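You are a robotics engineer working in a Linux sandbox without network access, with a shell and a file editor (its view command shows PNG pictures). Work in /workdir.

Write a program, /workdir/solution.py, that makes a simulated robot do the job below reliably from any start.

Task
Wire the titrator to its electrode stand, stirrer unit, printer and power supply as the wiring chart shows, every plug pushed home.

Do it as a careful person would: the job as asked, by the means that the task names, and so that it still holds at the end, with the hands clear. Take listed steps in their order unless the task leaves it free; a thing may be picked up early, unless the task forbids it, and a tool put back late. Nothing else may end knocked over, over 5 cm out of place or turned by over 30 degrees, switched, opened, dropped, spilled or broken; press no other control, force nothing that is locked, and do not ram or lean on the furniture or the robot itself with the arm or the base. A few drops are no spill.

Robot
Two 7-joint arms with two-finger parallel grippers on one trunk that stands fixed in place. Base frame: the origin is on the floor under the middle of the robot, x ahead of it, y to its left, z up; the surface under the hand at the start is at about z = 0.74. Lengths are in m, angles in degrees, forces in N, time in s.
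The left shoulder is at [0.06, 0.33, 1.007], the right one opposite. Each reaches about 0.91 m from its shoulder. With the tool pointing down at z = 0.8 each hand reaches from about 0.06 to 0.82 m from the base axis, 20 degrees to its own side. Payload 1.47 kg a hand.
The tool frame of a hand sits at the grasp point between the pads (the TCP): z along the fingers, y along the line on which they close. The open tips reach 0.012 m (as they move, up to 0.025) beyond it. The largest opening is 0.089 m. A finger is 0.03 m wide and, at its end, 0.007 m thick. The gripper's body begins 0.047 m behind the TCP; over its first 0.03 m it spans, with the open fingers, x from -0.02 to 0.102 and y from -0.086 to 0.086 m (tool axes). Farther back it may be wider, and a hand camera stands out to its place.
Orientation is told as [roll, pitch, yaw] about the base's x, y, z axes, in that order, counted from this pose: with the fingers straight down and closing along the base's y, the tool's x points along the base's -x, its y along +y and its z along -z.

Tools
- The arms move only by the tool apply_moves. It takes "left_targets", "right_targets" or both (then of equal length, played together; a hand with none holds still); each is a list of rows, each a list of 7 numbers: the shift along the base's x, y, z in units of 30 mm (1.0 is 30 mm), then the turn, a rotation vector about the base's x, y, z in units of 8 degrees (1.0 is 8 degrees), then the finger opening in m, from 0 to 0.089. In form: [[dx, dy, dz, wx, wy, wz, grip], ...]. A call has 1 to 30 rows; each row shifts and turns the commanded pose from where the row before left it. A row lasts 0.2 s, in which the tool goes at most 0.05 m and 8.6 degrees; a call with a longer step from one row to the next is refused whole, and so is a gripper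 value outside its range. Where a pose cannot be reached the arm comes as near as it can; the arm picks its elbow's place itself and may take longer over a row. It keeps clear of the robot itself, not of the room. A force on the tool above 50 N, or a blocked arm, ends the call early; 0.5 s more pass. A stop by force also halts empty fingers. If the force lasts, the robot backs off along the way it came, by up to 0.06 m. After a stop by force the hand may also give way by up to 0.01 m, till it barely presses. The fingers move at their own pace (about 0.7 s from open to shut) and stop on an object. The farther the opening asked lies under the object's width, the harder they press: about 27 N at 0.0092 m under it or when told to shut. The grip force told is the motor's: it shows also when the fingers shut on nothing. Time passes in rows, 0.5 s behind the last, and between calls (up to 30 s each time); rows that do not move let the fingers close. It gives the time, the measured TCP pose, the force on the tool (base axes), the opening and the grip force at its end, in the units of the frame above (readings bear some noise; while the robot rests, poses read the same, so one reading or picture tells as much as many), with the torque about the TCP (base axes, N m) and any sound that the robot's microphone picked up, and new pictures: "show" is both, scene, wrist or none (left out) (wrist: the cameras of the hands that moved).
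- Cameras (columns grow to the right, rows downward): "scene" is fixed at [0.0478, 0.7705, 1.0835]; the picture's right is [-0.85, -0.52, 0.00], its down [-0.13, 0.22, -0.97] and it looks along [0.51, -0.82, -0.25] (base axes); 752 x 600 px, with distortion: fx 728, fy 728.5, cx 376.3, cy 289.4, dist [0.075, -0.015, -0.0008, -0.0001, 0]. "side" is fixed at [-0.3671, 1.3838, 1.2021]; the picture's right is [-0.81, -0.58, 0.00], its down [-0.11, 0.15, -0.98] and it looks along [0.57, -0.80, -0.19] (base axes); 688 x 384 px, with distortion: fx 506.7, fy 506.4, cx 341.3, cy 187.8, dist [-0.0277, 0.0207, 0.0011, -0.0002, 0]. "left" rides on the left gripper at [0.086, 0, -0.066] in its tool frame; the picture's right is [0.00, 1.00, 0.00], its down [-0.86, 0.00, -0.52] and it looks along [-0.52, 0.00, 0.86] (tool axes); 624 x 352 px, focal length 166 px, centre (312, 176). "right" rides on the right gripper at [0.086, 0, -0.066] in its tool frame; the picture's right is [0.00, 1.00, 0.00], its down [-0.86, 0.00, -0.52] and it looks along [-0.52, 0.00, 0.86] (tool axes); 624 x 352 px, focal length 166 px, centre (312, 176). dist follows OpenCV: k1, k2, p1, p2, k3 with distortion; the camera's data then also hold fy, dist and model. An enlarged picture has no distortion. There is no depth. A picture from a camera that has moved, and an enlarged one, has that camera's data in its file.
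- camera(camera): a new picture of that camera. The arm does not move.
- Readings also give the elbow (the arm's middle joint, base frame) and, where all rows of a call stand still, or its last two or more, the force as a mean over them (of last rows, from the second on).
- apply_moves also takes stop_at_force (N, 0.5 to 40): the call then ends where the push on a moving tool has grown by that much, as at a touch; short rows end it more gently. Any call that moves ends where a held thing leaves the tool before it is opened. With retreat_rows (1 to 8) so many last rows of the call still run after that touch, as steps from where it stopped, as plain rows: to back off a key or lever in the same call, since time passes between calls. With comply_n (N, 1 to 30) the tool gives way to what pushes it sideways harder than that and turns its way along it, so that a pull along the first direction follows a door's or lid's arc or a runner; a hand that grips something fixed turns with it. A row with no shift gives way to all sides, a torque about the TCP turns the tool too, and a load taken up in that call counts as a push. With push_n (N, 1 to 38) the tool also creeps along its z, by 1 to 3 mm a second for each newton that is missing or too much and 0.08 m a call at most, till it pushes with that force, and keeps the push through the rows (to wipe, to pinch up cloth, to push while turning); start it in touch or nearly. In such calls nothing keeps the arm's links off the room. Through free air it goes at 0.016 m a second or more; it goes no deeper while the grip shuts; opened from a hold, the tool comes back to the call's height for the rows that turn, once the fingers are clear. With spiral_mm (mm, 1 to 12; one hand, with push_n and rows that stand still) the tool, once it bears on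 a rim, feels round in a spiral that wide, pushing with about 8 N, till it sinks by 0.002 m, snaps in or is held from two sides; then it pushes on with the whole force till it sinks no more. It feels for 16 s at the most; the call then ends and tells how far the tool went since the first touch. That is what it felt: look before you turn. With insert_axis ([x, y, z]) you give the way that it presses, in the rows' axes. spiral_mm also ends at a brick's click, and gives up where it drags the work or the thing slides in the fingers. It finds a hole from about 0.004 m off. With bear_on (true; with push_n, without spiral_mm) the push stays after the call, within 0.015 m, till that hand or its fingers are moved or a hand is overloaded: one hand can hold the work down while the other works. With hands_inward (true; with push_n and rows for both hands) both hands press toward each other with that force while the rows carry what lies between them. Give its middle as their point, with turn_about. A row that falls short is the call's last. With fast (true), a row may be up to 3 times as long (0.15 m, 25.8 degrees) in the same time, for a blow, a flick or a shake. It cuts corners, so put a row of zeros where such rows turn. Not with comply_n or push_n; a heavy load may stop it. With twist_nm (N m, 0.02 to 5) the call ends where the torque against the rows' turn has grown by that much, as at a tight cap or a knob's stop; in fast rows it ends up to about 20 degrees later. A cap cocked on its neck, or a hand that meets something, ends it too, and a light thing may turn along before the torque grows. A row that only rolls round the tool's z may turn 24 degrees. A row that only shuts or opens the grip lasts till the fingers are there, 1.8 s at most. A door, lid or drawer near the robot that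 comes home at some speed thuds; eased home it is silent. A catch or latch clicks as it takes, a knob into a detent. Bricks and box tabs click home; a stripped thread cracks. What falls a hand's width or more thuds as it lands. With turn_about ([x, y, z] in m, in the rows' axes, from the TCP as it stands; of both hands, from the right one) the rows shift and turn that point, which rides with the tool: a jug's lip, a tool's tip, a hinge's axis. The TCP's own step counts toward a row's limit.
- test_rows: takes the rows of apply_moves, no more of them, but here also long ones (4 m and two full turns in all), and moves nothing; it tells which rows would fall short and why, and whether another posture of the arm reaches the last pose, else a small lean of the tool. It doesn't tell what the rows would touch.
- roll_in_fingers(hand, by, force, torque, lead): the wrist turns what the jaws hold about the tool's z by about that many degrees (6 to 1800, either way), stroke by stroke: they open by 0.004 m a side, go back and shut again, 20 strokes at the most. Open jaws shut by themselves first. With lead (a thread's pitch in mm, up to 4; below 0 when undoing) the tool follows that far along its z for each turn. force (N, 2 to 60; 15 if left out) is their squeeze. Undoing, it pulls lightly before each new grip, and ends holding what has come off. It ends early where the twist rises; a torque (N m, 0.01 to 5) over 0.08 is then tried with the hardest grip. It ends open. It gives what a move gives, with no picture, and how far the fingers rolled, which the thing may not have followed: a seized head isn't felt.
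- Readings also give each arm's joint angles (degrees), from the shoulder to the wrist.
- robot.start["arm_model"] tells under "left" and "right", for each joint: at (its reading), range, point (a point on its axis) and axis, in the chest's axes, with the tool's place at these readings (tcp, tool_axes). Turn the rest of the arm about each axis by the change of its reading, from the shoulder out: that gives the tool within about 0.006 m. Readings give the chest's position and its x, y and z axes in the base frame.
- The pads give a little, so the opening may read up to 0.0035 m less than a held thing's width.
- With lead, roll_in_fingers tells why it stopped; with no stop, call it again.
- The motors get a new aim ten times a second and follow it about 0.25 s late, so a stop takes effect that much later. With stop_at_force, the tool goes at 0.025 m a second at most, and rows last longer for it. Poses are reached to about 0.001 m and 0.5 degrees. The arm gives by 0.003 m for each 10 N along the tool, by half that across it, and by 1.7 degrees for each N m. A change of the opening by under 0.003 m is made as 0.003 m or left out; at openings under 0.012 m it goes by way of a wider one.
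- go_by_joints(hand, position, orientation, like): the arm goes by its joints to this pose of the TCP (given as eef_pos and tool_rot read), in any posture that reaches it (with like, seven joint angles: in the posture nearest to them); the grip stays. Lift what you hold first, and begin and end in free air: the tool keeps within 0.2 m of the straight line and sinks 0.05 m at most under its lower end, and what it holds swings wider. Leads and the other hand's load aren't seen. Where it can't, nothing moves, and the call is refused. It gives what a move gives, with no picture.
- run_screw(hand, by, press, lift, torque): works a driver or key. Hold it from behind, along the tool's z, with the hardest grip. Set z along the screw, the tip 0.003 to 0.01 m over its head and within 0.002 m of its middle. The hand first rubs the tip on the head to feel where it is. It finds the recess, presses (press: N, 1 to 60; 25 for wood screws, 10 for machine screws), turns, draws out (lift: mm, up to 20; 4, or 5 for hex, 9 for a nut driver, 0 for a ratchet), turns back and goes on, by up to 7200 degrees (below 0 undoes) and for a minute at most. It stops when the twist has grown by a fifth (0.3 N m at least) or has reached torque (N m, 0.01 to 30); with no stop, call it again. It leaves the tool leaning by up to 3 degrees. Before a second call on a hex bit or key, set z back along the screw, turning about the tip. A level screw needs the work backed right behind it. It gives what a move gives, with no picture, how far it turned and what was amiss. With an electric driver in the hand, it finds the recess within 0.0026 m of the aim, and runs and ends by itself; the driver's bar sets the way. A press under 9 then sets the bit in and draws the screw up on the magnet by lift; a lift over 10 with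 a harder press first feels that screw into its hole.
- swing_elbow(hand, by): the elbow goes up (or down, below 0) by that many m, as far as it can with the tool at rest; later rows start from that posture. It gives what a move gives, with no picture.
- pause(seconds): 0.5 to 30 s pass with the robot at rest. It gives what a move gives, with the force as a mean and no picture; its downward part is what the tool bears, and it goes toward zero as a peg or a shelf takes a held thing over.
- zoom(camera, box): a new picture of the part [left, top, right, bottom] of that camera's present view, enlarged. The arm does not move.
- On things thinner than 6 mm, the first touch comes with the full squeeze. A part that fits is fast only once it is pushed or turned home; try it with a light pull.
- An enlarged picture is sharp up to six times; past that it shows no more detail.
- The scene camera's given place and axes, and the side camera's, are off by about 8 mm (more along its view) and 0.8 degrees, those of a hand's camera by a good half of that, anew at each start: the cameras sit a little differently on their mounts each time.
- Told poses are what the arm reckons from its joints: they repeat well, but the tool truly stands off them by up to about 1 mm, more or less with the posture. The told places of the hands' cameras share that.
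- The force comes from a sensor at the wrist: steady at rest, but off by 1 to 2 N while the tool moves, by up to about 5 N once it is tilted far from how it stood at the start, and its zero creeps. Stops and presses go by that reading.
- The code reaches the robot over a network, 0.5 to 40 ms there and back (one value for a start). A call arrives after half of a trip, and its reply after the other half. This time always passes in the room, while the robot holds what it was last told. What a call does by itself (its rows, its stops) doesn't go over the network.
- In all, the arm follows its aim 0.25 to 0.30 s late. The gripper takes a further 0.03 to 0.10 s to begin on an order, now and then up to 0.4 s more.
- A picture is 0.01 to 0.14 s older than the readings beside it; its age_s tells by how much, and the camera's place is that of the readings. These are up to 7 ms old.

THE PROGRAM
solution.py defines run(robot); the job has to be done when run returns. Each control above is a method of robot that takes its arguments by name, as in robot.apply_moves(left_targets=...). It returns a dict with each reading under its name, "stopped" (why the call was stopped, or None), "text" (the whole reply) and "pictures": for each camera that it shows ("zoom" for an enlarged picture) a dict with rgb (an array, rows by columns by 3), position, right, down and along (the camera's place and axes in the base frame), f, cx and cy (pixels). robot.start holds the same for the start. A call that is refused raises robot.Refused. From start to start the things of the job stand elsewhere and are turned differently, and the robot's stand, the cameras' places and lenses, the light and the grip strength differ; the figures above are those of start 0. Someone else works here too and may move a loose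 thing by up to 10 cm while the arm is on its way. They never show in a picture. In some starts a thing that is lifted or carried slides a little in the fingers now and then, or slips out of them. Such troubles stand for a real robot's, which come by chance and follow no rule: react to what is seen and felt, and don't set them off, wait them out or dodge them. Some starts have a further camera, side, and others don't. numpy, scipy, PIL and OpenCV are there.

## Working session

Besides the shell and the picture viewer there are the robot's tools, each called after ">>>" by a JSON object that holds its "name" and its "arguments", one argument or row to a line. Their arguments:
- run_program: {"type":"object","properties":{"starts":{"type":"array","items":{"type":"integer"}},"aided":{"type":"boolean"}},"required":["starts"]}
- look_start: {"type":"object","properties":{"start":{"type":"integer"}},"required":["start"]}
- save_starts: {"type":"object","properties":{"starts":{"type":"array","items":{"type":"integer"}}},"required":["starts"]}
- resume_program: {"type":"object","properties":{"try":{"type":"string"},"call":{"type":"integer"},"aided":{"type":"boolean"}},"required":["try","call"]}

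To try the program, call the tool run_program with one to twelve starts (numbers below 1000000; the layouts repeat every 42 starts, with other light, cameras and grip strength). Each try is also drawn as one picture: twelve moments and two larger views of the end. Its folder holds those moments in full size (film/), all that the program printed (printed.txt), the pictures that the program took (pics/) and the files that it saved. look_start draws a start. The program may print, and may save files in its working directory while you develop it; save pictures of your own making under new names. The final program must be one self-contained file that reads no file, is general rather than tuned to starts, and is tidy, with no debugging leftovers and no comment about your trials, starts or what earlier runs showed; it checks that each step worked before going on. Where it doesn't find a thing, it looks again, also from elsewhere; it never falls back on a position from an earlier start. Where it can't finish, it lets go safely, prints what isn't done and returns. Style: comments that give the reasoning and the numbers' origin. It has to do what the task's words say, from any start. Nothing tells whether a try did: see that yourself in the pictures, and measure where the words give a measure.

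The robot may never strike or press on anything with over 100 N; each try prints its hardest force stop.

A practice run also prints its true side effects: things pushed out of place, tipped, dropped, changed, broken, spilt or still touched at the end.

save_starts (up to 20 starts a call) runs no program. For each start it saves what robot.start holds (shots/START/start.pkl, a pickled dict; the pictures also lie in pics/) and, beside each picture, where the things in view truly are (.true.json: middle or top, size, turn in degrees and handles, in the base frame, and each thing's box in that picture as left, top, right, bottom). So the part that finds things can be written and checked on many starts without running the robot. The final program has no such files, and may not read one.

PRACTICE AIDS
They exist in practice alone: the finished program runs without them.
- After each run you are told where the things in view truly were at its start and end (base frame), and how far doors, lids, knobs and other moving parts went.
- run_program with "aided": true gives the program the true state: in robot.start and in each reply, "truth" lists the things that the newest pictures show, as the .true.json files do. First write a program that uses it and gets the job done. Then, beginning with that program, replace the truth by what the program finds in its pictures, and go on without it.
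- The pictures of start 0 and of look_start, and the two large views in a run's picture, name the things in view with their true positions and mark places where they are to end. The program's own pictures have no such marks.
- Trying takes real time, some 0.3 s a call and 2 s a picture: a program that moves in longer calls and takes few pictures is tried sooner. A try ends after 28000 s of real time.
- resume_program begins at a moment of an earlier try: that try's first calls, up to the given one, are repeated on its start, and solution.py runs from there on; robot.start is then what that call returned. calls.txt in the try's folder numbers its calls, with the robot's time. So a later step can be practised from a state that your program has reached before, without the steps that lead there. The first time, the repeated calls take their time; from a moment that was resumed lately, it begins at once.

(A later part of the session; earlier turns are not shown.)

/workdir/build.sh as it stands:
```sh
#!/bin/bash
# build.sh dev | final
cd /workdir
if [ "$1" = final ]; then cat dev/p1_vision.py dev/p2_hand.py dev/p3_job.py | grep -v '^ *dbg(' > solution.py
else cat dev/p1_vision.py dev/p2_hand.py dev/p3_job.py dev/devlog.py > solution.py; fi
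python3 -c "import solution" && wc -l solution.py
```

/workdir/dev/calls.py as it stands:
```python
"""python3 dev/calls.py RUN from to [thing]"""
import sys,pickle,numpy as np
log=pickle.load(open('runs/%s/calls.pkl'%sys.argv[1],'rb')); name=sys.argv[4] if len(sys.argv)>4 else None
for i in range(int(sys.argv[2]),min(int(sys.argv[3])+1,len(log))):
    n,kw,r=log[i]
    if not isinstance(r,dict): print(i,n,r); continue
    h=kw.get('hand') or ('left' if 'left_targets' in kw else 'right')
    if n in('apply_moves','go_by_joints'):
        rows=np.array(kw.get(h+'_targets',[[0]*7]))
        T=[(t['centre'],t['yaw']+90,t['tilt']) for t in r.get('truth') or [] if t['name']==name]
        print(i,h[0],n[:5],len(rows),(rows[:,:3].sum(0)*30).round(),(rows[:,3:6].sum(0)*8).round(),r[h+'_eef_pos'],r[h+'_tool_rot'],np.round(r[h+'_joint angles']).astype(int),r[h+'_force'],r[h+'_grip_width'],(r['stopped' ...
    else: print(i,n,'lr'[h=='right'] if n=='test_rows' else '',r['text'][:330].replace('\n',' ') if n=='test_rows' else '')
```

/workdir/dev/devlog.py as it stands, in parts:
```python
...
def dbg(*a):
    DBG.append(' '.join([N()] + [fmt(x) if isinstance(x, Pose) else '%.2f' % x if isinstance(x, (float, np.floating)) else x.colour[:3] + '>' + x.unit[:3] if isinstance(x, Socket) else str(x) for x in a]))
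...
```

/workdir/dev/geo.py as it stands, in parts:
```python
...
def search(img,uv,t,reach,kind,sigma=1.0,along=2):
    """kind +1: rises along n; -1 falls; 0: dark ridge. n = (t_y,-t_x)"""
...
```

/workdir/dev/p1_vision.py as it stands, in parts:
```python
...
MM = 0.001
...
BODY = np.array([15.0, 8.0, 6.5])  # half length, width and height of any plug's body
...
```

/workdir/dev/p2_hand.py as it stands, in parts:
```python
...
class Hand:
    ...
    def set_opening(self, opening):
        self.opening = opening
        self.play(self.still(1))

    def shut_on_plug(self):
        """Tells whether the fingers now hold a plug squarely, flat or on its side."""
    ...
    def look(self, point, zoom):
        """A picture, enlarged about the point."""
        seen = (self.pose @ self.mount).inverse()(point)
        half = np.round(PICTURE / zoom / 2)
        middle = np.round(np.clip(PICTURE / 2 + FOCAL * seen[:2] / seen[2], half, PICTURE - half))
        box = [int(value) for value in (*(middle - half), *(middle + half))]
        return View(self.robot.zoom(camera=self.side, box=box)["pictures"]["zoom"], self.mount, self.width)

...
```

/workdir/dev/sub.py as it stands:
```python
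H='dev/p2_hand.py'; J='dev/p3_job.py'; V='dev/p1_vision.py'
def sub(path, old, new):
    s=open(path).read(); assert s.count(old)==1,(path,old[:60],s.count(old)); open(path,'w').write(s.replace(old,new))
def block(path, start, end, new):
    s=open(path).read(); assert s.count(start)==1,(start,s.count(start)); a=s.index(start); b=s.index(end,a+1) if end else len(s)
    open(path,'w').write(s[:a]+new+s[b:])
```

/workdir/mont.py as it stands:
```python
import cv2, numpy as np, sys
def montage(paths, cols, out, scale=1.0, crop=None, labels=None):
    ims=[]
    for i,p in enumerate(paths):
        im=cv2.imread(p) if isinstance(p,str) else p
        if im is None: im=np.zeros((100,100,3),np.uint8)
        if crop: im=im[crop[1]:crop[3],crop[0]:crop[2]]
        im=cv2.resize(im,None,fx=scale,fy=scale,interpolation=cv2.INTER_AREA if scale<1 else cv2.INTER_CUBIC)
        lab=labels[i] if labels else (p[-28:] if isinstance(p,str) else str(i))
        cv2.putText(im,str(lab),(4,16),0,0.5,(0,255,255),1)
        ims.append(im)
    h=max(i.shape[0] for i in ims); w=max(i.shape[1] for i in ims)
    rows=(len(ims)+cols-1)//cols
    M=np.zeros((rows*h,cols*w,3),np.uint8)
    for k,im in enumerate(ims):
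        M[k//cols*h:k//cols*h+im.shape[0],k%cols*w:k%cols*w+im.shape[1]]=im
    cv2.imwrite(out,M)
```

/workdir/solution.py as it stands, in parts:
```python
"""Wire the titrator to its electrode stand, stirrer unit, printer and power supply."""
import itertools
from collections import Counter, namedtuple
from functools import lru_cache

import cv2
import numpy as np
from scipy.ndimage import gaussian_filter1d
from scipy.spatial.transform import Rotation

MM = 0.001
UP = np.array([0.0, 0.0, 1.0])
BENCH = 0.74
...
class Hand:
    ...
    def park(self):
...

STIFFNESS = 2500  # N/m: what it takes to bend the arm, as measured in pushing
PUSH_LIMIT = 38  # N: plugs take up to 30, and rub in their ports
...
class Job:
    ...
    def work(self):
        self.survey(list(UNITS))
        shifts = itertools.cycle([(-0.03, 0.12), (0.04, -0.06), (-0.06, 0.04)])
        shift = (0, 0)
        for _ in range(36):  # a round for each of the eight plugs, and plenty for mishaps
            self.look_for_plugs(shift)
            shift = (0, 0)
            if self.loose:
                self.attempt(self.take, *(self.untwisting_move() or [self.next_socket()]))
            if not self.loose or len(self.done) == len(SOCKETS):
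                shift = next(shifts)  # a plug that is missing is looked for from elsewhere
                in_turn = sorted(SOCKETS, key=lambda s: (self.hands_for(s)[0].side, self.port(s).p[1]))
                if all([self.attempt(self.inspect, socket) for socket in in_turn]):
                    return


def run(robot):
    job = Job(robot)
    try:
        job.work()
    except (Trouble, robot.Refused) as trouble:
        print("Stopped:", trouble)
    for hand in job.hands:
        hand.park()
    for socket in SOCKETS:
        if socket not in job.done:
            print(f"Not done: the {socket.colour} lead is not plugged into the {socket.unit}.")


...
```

```bash
cd /workdir && grep -A1 " light \(15.3\|16.8\|18\)" runs/029_*/dbg.txt | cut -c1-160; grep -n "^\[\(3[4-9][0-9]\|4[0-9][0-9]\)" runs/029_start123/dbg.txt | grep -v "push \|plugs \| face \|wound F" | cut -c1-170 | head -60;  grep -n "^\[\(1[4-7][0-9]\)" runs/029_start88/dbg.txt | grep -v "push \|plugs \| face \|wound F" | cut -c1-170
```

```text
runs/029_start101/dbg.txt:[303] light 18.30 8.60
runs/029_start101/dbg.txt-[306] TROUBLE the yellow plug is not squarely in the fingers
--
runs/029_start101/dbg.txt:[322] light 18.30 8.30
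runs/029_start101/dbg.txt-[325] TROUBLE the yellow plug is not squarely in the fingers
--
runs/029_start101/dbg.txt:[360] light 16.80 6.30
runs/029_start101/dbg.txt-[361] width 15.90 [9.6 -0.0 -22.6|0.0 0.0 0.0]
--
runs/029_start122/dbg.txt:[261] light 15.30 0.30
runs/029_start122/dbg.txt-[265] TROUBLE the red plug is not squarely in the fingers
--
runs/029_start92/dbg.txt:[288] light 18.50 8.40
runs/029_start92/dbg.txt-[291] TROUBLE the blue plug is not squarely in the fingers
--
runs/029_start92/dbg.txt:[307] light 18.50 10.20
runs/029_start92/dbg.txt-[310] TROUBLE the blue plug is not squarely in the fingers
--
runs/029_start92/dbg.txt:[409] light 16.80 4.30
runs/029_start92/dbg.txt-[410] width 16.10 [11.4 -0.0 -23.0|0.0 0.0 0.0]
219:[344] plan 0.83 yel>tit yel>sti red>tit
220:[344] CONNECT yel>sti [438.8 393.6 746.5|0.0 0.0 0.0] failures 0 wound 0 goal None
222:[350] above 0.68 [0.3 0.4 0.0|0.0 0.0 -0.1] 0.77
223:[350] entry [0. 32. 30.] 12 direct 360 solid 0
224:[353] hover [-2.4 -0.1 0.0|0.0 0.0 -0.3] 0.79
225:[355] down [0.6 -0.4 0.0|0.2 -0.3 0.0] False
226:[356] light 16.00 2.00
227:[357] width 16.00 [10.4 0.0 -23.2|0.0 0.0 0.0]
228:[360] lay down [478.0 323.7 746.5|0.0 0.0 0.0]
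229:[366] TROUBLE the plug or its cord caught on something
234:[370] plan 1.73 yel>tit yel>sti red>tit
235:[370] CONNECT yel>sti [477.4 325.7 746.5|0.0 0.0 0.0] failures 1 wound 0 goal None
237:[376] above 0.96 [-0.0 -0.1 0.0|0.0 0.0 -0.8] 1.00
238:[376] entry [0. 0. 30.] 0 direct 0 solid 0
239:[379] hover [0.2 -0.1 0.0|0.0 0.0 0.1] 0.87
240:[381] down [0.2 1.0 0.4|0.3 0.4 -0.1] False
241:[382] light 16.00 2.70
242:[383] width 16.00 [10.9 -0.0 -20.3|0.0 0.0 0.0]
243:[386] hold 16.00 [9.3 0.1 -19.4|-0.0 -5.3 -0.0] 1.00
244:[386] lay down [458.0 346.6 746.5|0.0 0.0 0.0]
245:[392] TROUBLE the yellow plug has slid in the fingers
250:[396] plan 0.00 yel>tit yel>sti red>tit
251:[396] CONNECT yel>sti [458.2 346.0 746.5|0.0 0.0 0.0] failures 2 wound 0 goal None
253:[402] above 0.96 [0.5 1.1 0.0|0.0 0.0 0.0] 1.00
254:[402] entry [0. 0. 30.] 0 direct 0 solid 0
255:[405] hover [-2.7 0.0 0.0|0.0 0.0 0.0] 1.00
256:[407] down [-0.8 -0.8 -0.1|0.1 -0.1 -0.1] False
257:[408] light 16.00 2.80
258:[409] width 16.00 [11.7 0.0 -20.4|0.0 0.0 0.0]
259:[412] hold 16.00 [11.5 0.0 -20.3|-0.1 0.3 0.1] 1.00
261:[417] hold 16.00 [11.5 0.1 -20.3|-0.2 0.2 0.1] 1.00
263:[419] touch [1.51 0.31 -0.65] [-0.4 -0.4 0.]
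270:[426] eased [12.97 -0.16 -0.51] [-0.3 -0.3 -2.7]
271:[426] pushed True 7.70 slid -0.53
276:[433] plan 0.00 red>tit yel>tit
277:[433] CONNECT red>tit [337.6 228.4 746.5|-0.0 -0.0 -90.0] failures 0 wound 0 goal None
279:[439] above 0.94 [-0.0 0.7 0.0|0.0 0.0 -1.8] 1.00
280:[439] entry [0. 0. 30.] 0 direct 0 solid 0
281:[442] hover [3.1 -5.9 0.0|0.0 0.0 0.0] 1.00
282:[444] down [-0.6 -0.8 -1.0|-0.0 0.4 0.1] False
283:[445] light 16.00 2.00
284:[446] width 16.00 [11.5 0.0 -20.0|0.0 0.0 0.0]
285:[449] hold 16.00 [11.6 -0.0 -19.9|0.1 -0.5 -0.1] 1.00
287:[454] hold 16.00 [11.6 -0.1 -19.9|0.1 -0.5 -0.2] 1.00
289:[456] touch [4.1 -0.32 -0.74] [-0.6 -0.4 0.6]
297:[464] eased [16.08 -0.64 -0.7] [0.7 1.3 -5.2]
298:[464] pushed True 10.10 slid 1.58
303:[471] plan 0.00 yel>tit
304:[471] CONNECT yel>tit [468.2 225.3 746.5|0.0 0.0 110.0] failures 3 wound 0 goal None
306:[477] above 0.93 [-0.3 -0.8 0.0|0.0 0.0 -0.6] 1.00
307:[477] entry [0. 0. 30.] 0 direct 0 solid 0
308:[480] hover [5.6 5.9 0.0|0.0 0.0 0.0] 0.97
309:[482] down [-0.5 0.8 0.1|-0.0 -0.2 -0.3] False
310:[483] light 16.00 1.70
311:[484] width 16.00 [11.4 -0.0 -20.6|0.0 0.0 0.0]
312:[487] hold 16.00 [9.2 0.1 -20.8|0.1 0.4 0.1] 0.89
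314:[492] hold 16.00 [9.3 0.1 -20.7|0.1 0.1 0.3] 1.00
316:[496] touch [3.83 -0.33 -1.34] [-0.7 0.3 -0.7]
87:[141] down [-0.7 -0.6 0.1|0.1 -0.2 -0.3] True
88:[142] pinched 4.70
89:[143] drawn [393.1 -165.1 778.2|0.1 -0.3 -42.3] 4.70 stopped in row 4 (right hand): the force on the tool changed
90:[147] TROUBLE there is no room beside the blue plug
95:[151] plan 0.18 blu>pri bla>tit yel>tit yel>sti red>ele red>tit
96:[151] CONNECT blu>pri [463.4 -244.7 746.5|0.0 0.0 -80.0] failures 2 wound 0 goal None
98:[157] above 0.89 [-0.1 0.6 0.0|0.0 0.0 2.4] 1.00
99:[157] entry [0. 0. 30.] 0 direct 0 solid 0
100:[160] hover [1.0 -5.2 0.0|0.0 0.0 0.1] 1.00
101:[162] down [0.3 -0.1 -0.5|-0.1 -0.1 0.0] False
102:[163] light 16.10 2.40
103:[164] width 16.10 [11.1 0.0 -19.8|0.0 0.0 0.0]
104:[169] TROUBLE the plug slipped out of the fingers
109:[173] plan 0.18 blu>pri bla>tit yel>tit yel>sti red>ele red>tit
110:[173] CONNECT bla>tit [453.1 79.3 746.5|0.0 0.0 40.0] failures 0 wound 0 goal None
112:[179] above 0.55 [-4.4 -8.3 0.0|0.0 0.0 14.1] 0.76
113:[179] entry [36. 0. 30.] 0 direct 261 solid 0
```

View /workdir/runs/029_start123/film.png

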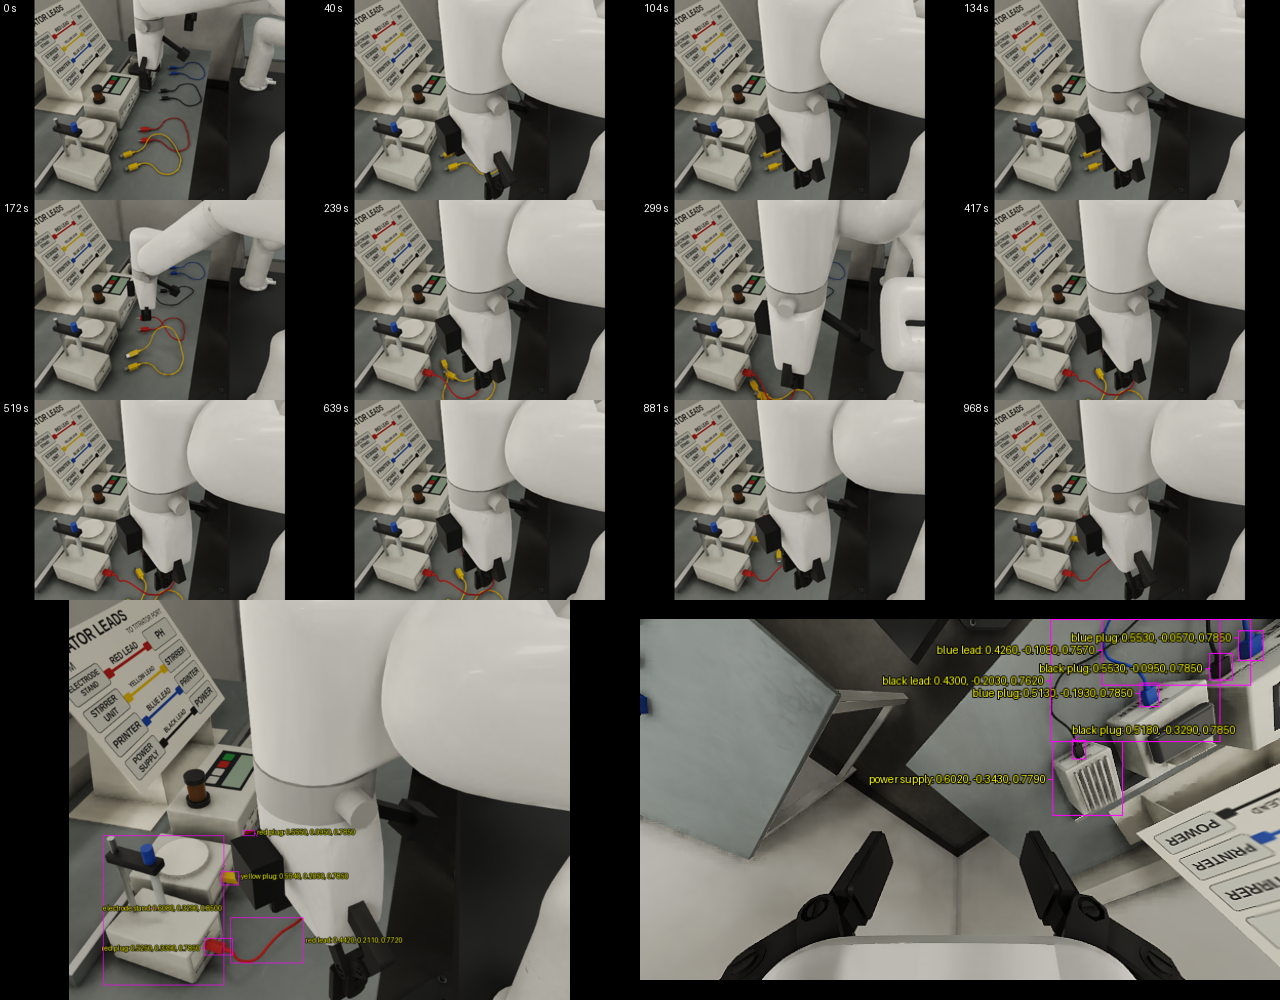

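```bash
cd /workdir && python3 dev/calls.py 029_start122 258 266 "red plug" | cut -c1-240; rm -f v/m1.png; python3 dev/rp.py 029_start122 "[249,255,258,269,275,278]" 1.0
```

```text
258 zoom  
259 r apply 2 [ 5. 46.  3.] [ 0. -0. -0.] [0.4625, 0.1597, 0.8197] [0.3, 0.3, -102.5] [ 74  45 -32  83  26  59 -41] [-0.7, -0.5, 0.4] 0.03  ([0.582, 0.367, 0.785], 14.0, 90) ([0.45, 0.102, 0.747], 257.0, 88)
260 r apply 22 [-10. -47. -50.] [-0.  0. -0.] [0.4538, 0.115, 0.7716] [-0.2, 0.4, -102.5] [ 74  43 -31  96  28  49 -46] [-0.2, 1.0, 3.2] 0.03  ([0.582, 0.367, 0.785], 14.0, 90) ([0.461, 0.06, 0.747], -82.0, 90)
261 r apply 1 [0. 0. 0.] [0. 0. 0.] [0.453, 0.1143, 0.7716] [-0.1, 0.1, -102.5] [ 74  43 -31  96  28  49 -46] [-1.8, 0.3, 4.3] 0.0153  ([0.582, 0.367, 0.785], 14.0, 90) ([0.462, 0.057, 0.747], -86.0, 90)
262 r apply 1 [0. 0. 0.] [0. 0. 0.] [0.453, 0.114, 0.7708] [-0.2, 0.2, -102.4] [ 74  43 -31  96  28  49 -46] [-2.0, -0.4, 4.4] 0.0  ([0.582, 0.367, 0.785], 14.0, 90) ([0.464, 0.054, 0.747], 268.0, 89)
263 r apply 1 [0. 0. 0.] [0. 0. 0.] [0.4535, 0.114, 0.7716] [-0.1, 0.2, -102.5] [ 74  43 -31  96  28  49 -46] [0.3, -0.1, 3.1] 0.0228  ([0.582, 0.367, 0.785], 14.0, 90) ([0.463, 0.058, 0.747], -83.0, 89)
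264 r apply 5 [ 0.  0. 50.] [0. 0. 0.] [0.4538, 0.113, 0.8192] [-0.1, 0.2, -102.5] [ 75  38 -33  96  24  54 -44] [-0.6, -0.1, 0.3] 0.0228  ([0.582, 0.367, 0.785], 14.0, 90) ([0.463, 0.067, 0.747], -83.0, 90)
265 r apply 3 [  0.   0. 101.] [0. 0. 0.] [0.4534, 0.1132, 0.92] [-0.1, 0.2, -102.5] [ 77  30 -37  90  20  66 -41] [-0.5, 0.2, 0.3] 0.0228  ([0.582, 0.367, 0.785], 14.0, 90) ([0.463, 0.067, 0.747], -83.0, 90)
266 r apply 13 [  15. -262.   80.] [ -0.  -0. 102.] [0.4684, -0.1498, 1.0003] [0.0, -0.1, 0.0] [  68   -8  -42  118   -6   68 -152] [-0.6, -0.1, 0.0] 0.03  ([0.582, 0.367, 0.785], 14.0, 90) ([0.463, 0.067, 0.747], -83.0, 90)
```

View /workdir/v/m1.png

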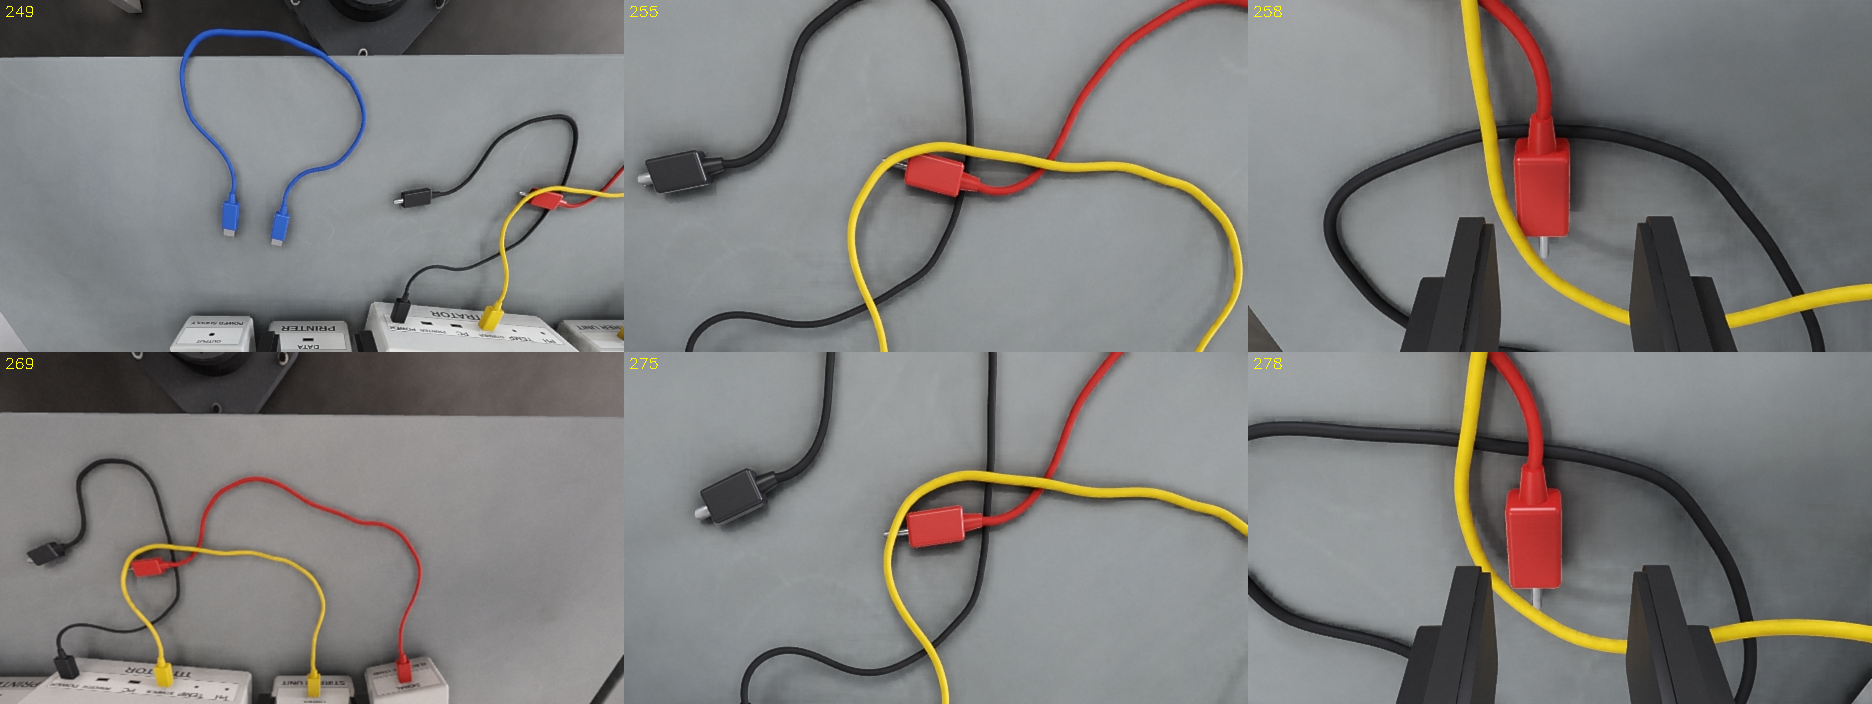

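```bash
cd /workdir && PYTHONPATH=dev python3 - <<'E'
from sub import *
block(H,'    def shut_on_plug(self):','    def look(self','''    def shut_on_plug(self):
        """Tells whether the fingers now hold a plug squarely, flat or on its side."""
        sizes = 2 * MM * BODY[1:]
        for size in sizes:
            # Lightly first: squeezed hard together with a cord (4 mm), a plug can shoot out of the fingers.
            self.set_opening(float(size) - MM)
            dbg("  light", self.width * 1e3, self.reply[self.side + "_gripper_force"])
            if self.width > size - 0.4 * MM:
                if self.width < size + 1.3 * MM:
                    self.set_opening(0)
                break
        return self.holding and min(abs(self.width - sizes)) < 0.8 * MM

''')
E
grep -l "Stopped\|Traceback" runs/0{1[2-9],2[0-9]}_*/printed.txt | while read f; do echo $f; grep -v "^ \|Not done" $f | tail -2 | cut -c1-200; done; python3 - <<'E'
import cv2, numpy as np
print(cv2.pointPolygonTest(np.zeros((1,2),np.float32),(0.1,0.2),False), cv2.pointPolygonTest(np.zeros((2,2),np.float32),(0.1,0.2),False))
E
which pyflakes flake8 pylint; python3 -c "import pyflakes" 
```

```text
runs/018_start31/printed.txt
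TypeError: can't multiply sequence by non-int of type 'numpy.bool'

runs/021_start31/printed.txt
Stopped: not found: titrator
-1.0 -1.0which: no pyflakes in (/usr/local/sbin:/usr/local/bin:/usr/sbin:/usr/bin:/sbin:/bin)
which: no flake8 in (/usr/local/sbin:/usr/local/bin:/usr/sbin:/usr/bin:/sbin:/bin)
which: no pylint in (/usr/local/sbin:/usr/local/bin:/usr/sbin:/usr/bin:/sbin:/bin)
Traceback (most recent call last):
  File "<string>", line 1, in <module>
    import pyflakes
ModuleNotFoundError: No module named 'pyflakes'
```

```bash
cd /workdir && PYTHONPATH=dev python3 - <<'E'
from sub import *
sub(V,'''"""Wire the titrator to its electrode stand, stirrer unit, printer and power supply."""
import itertools
from collections import Counter, namedtuple
from functools import lru_cache
''','''"""Wire the titrator to its electrode stand, stirrer unit, printer and power supply.

Everything is found with the hands' cameras, by fitting the known shapes of the units'
faces and of the plugs to the pictures. Each round looks at the bench afresh and deals
with one plug: it is freed from other leads if need be, taken, lined up with its port
and pushed until it snaps in. At the end each port is looked at once more.
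"""
import itertools
from collections import Counter, namedtuple
from contextlib import suppress
from functools import lru_cache
''')
sub(J,"STIFFNESS = 2500  # N/m: what it takes to bend the arm, as measured in pushing","STIFFNESS = 2500  # N/m at a held plug: bending and tilting, the arm gives 0.4 mm for each N")
sub(J,"for _ in range(36):","for _ in range(48):")
sub(J,'''    for hand in job.hands:
        hand.park()
    for socket''','''    for hand in job.hands:
        with suppress(robot.Refused):
            hand.park()
    for socket''')
E
./build.sh final; cat > dev/unused.py <<'E'
import ast,sys,re
src=open('solution.py').read(); t=ast.parse(src)
loads=set(); attrs=set()
for n in ast.walk(t):
    if isinstance(n,ast.Name) and isinstance(n.ctx,ast.Load): loads.add(n.id)
    if isinstance(n,ast.Attribute) and isinstance(n.ctx,ast.Load): attrs.add(n.attr)
for n in t.body:
    if isinstance(n,(ast.FunctionDef,ast.ClassDef)) and n.name not in loads: print('unused top',n.name)
    if isinstance(n,ast.Assign):
        for x in ast.walk(n.targets[0]):
            if isinstance(x,ast.Name) and x.id not in loads: print('unused const',x.id)
    if isinstance(n,(ast.Import,ast.ImportFrom)):
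        for a in n.names:
            if (a.asname or a.name) not in loads: print('unused import',a.name)
    if isinstance(n,ast.ClassDef):
        for f in n.body:
            if isinstance(f,ast.FunctionDef) and f.name not in attrs and not f.name.startswith('__'): print('unused method',f.name)
for n in ast.walk(t):
    if isinstance(n,ast.Attribute) and isinstance(n.ctx,ast.Store) and n.attr not in attrs: print('unused attr',n.attr)
    if isinstance(n,ast.FunctionDef):
        l={x.id for x in ast.walk(n) if isinstance(x,ast.Name) and isinstance(x.ctx,ast.Load)}
        s={x.id for x in ast.walk(n) if isinstance(x,ast.Name) and isinstance(x.ctx,ast.Store)}|{a.arg for a in n.args.args}
        u=s-l-{'_','self'}
        if u: print(n.name,u)
print('long lines',[(i+1,len(l)) for i,l in enumerate(src.split('\n')) if len(l)>120])
print([l for l in src.split('\n') if re.search(r'dbg|fmt\(|truth|open\(|print\(',l)])
E
python3 dev/unused.py
```

```text
1726 solution.py
unused const UNIT_DEPTH
long lines []
['        def is_open(entry):', '        print("Stopped:", trouble)', '            print(f"Not done: the {socket.colour} lead is not plugged into the {socket.unit}.")']
```

```bash
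cd /workdir && sed -i '/^UNIT_DEPTH = 140$/d' dev/p1_vision.py && ./build.sh final && python3 dev/unused.py && cp solution.py dev/final_030.py
```

```text
1725 solution.py
long lines []
['        def is_open(entry):', '        print("Stopped:", trouble)', '            print(f"Not done: the {socket.colour} lead is not plugged into the {socket.unit}.")']
```

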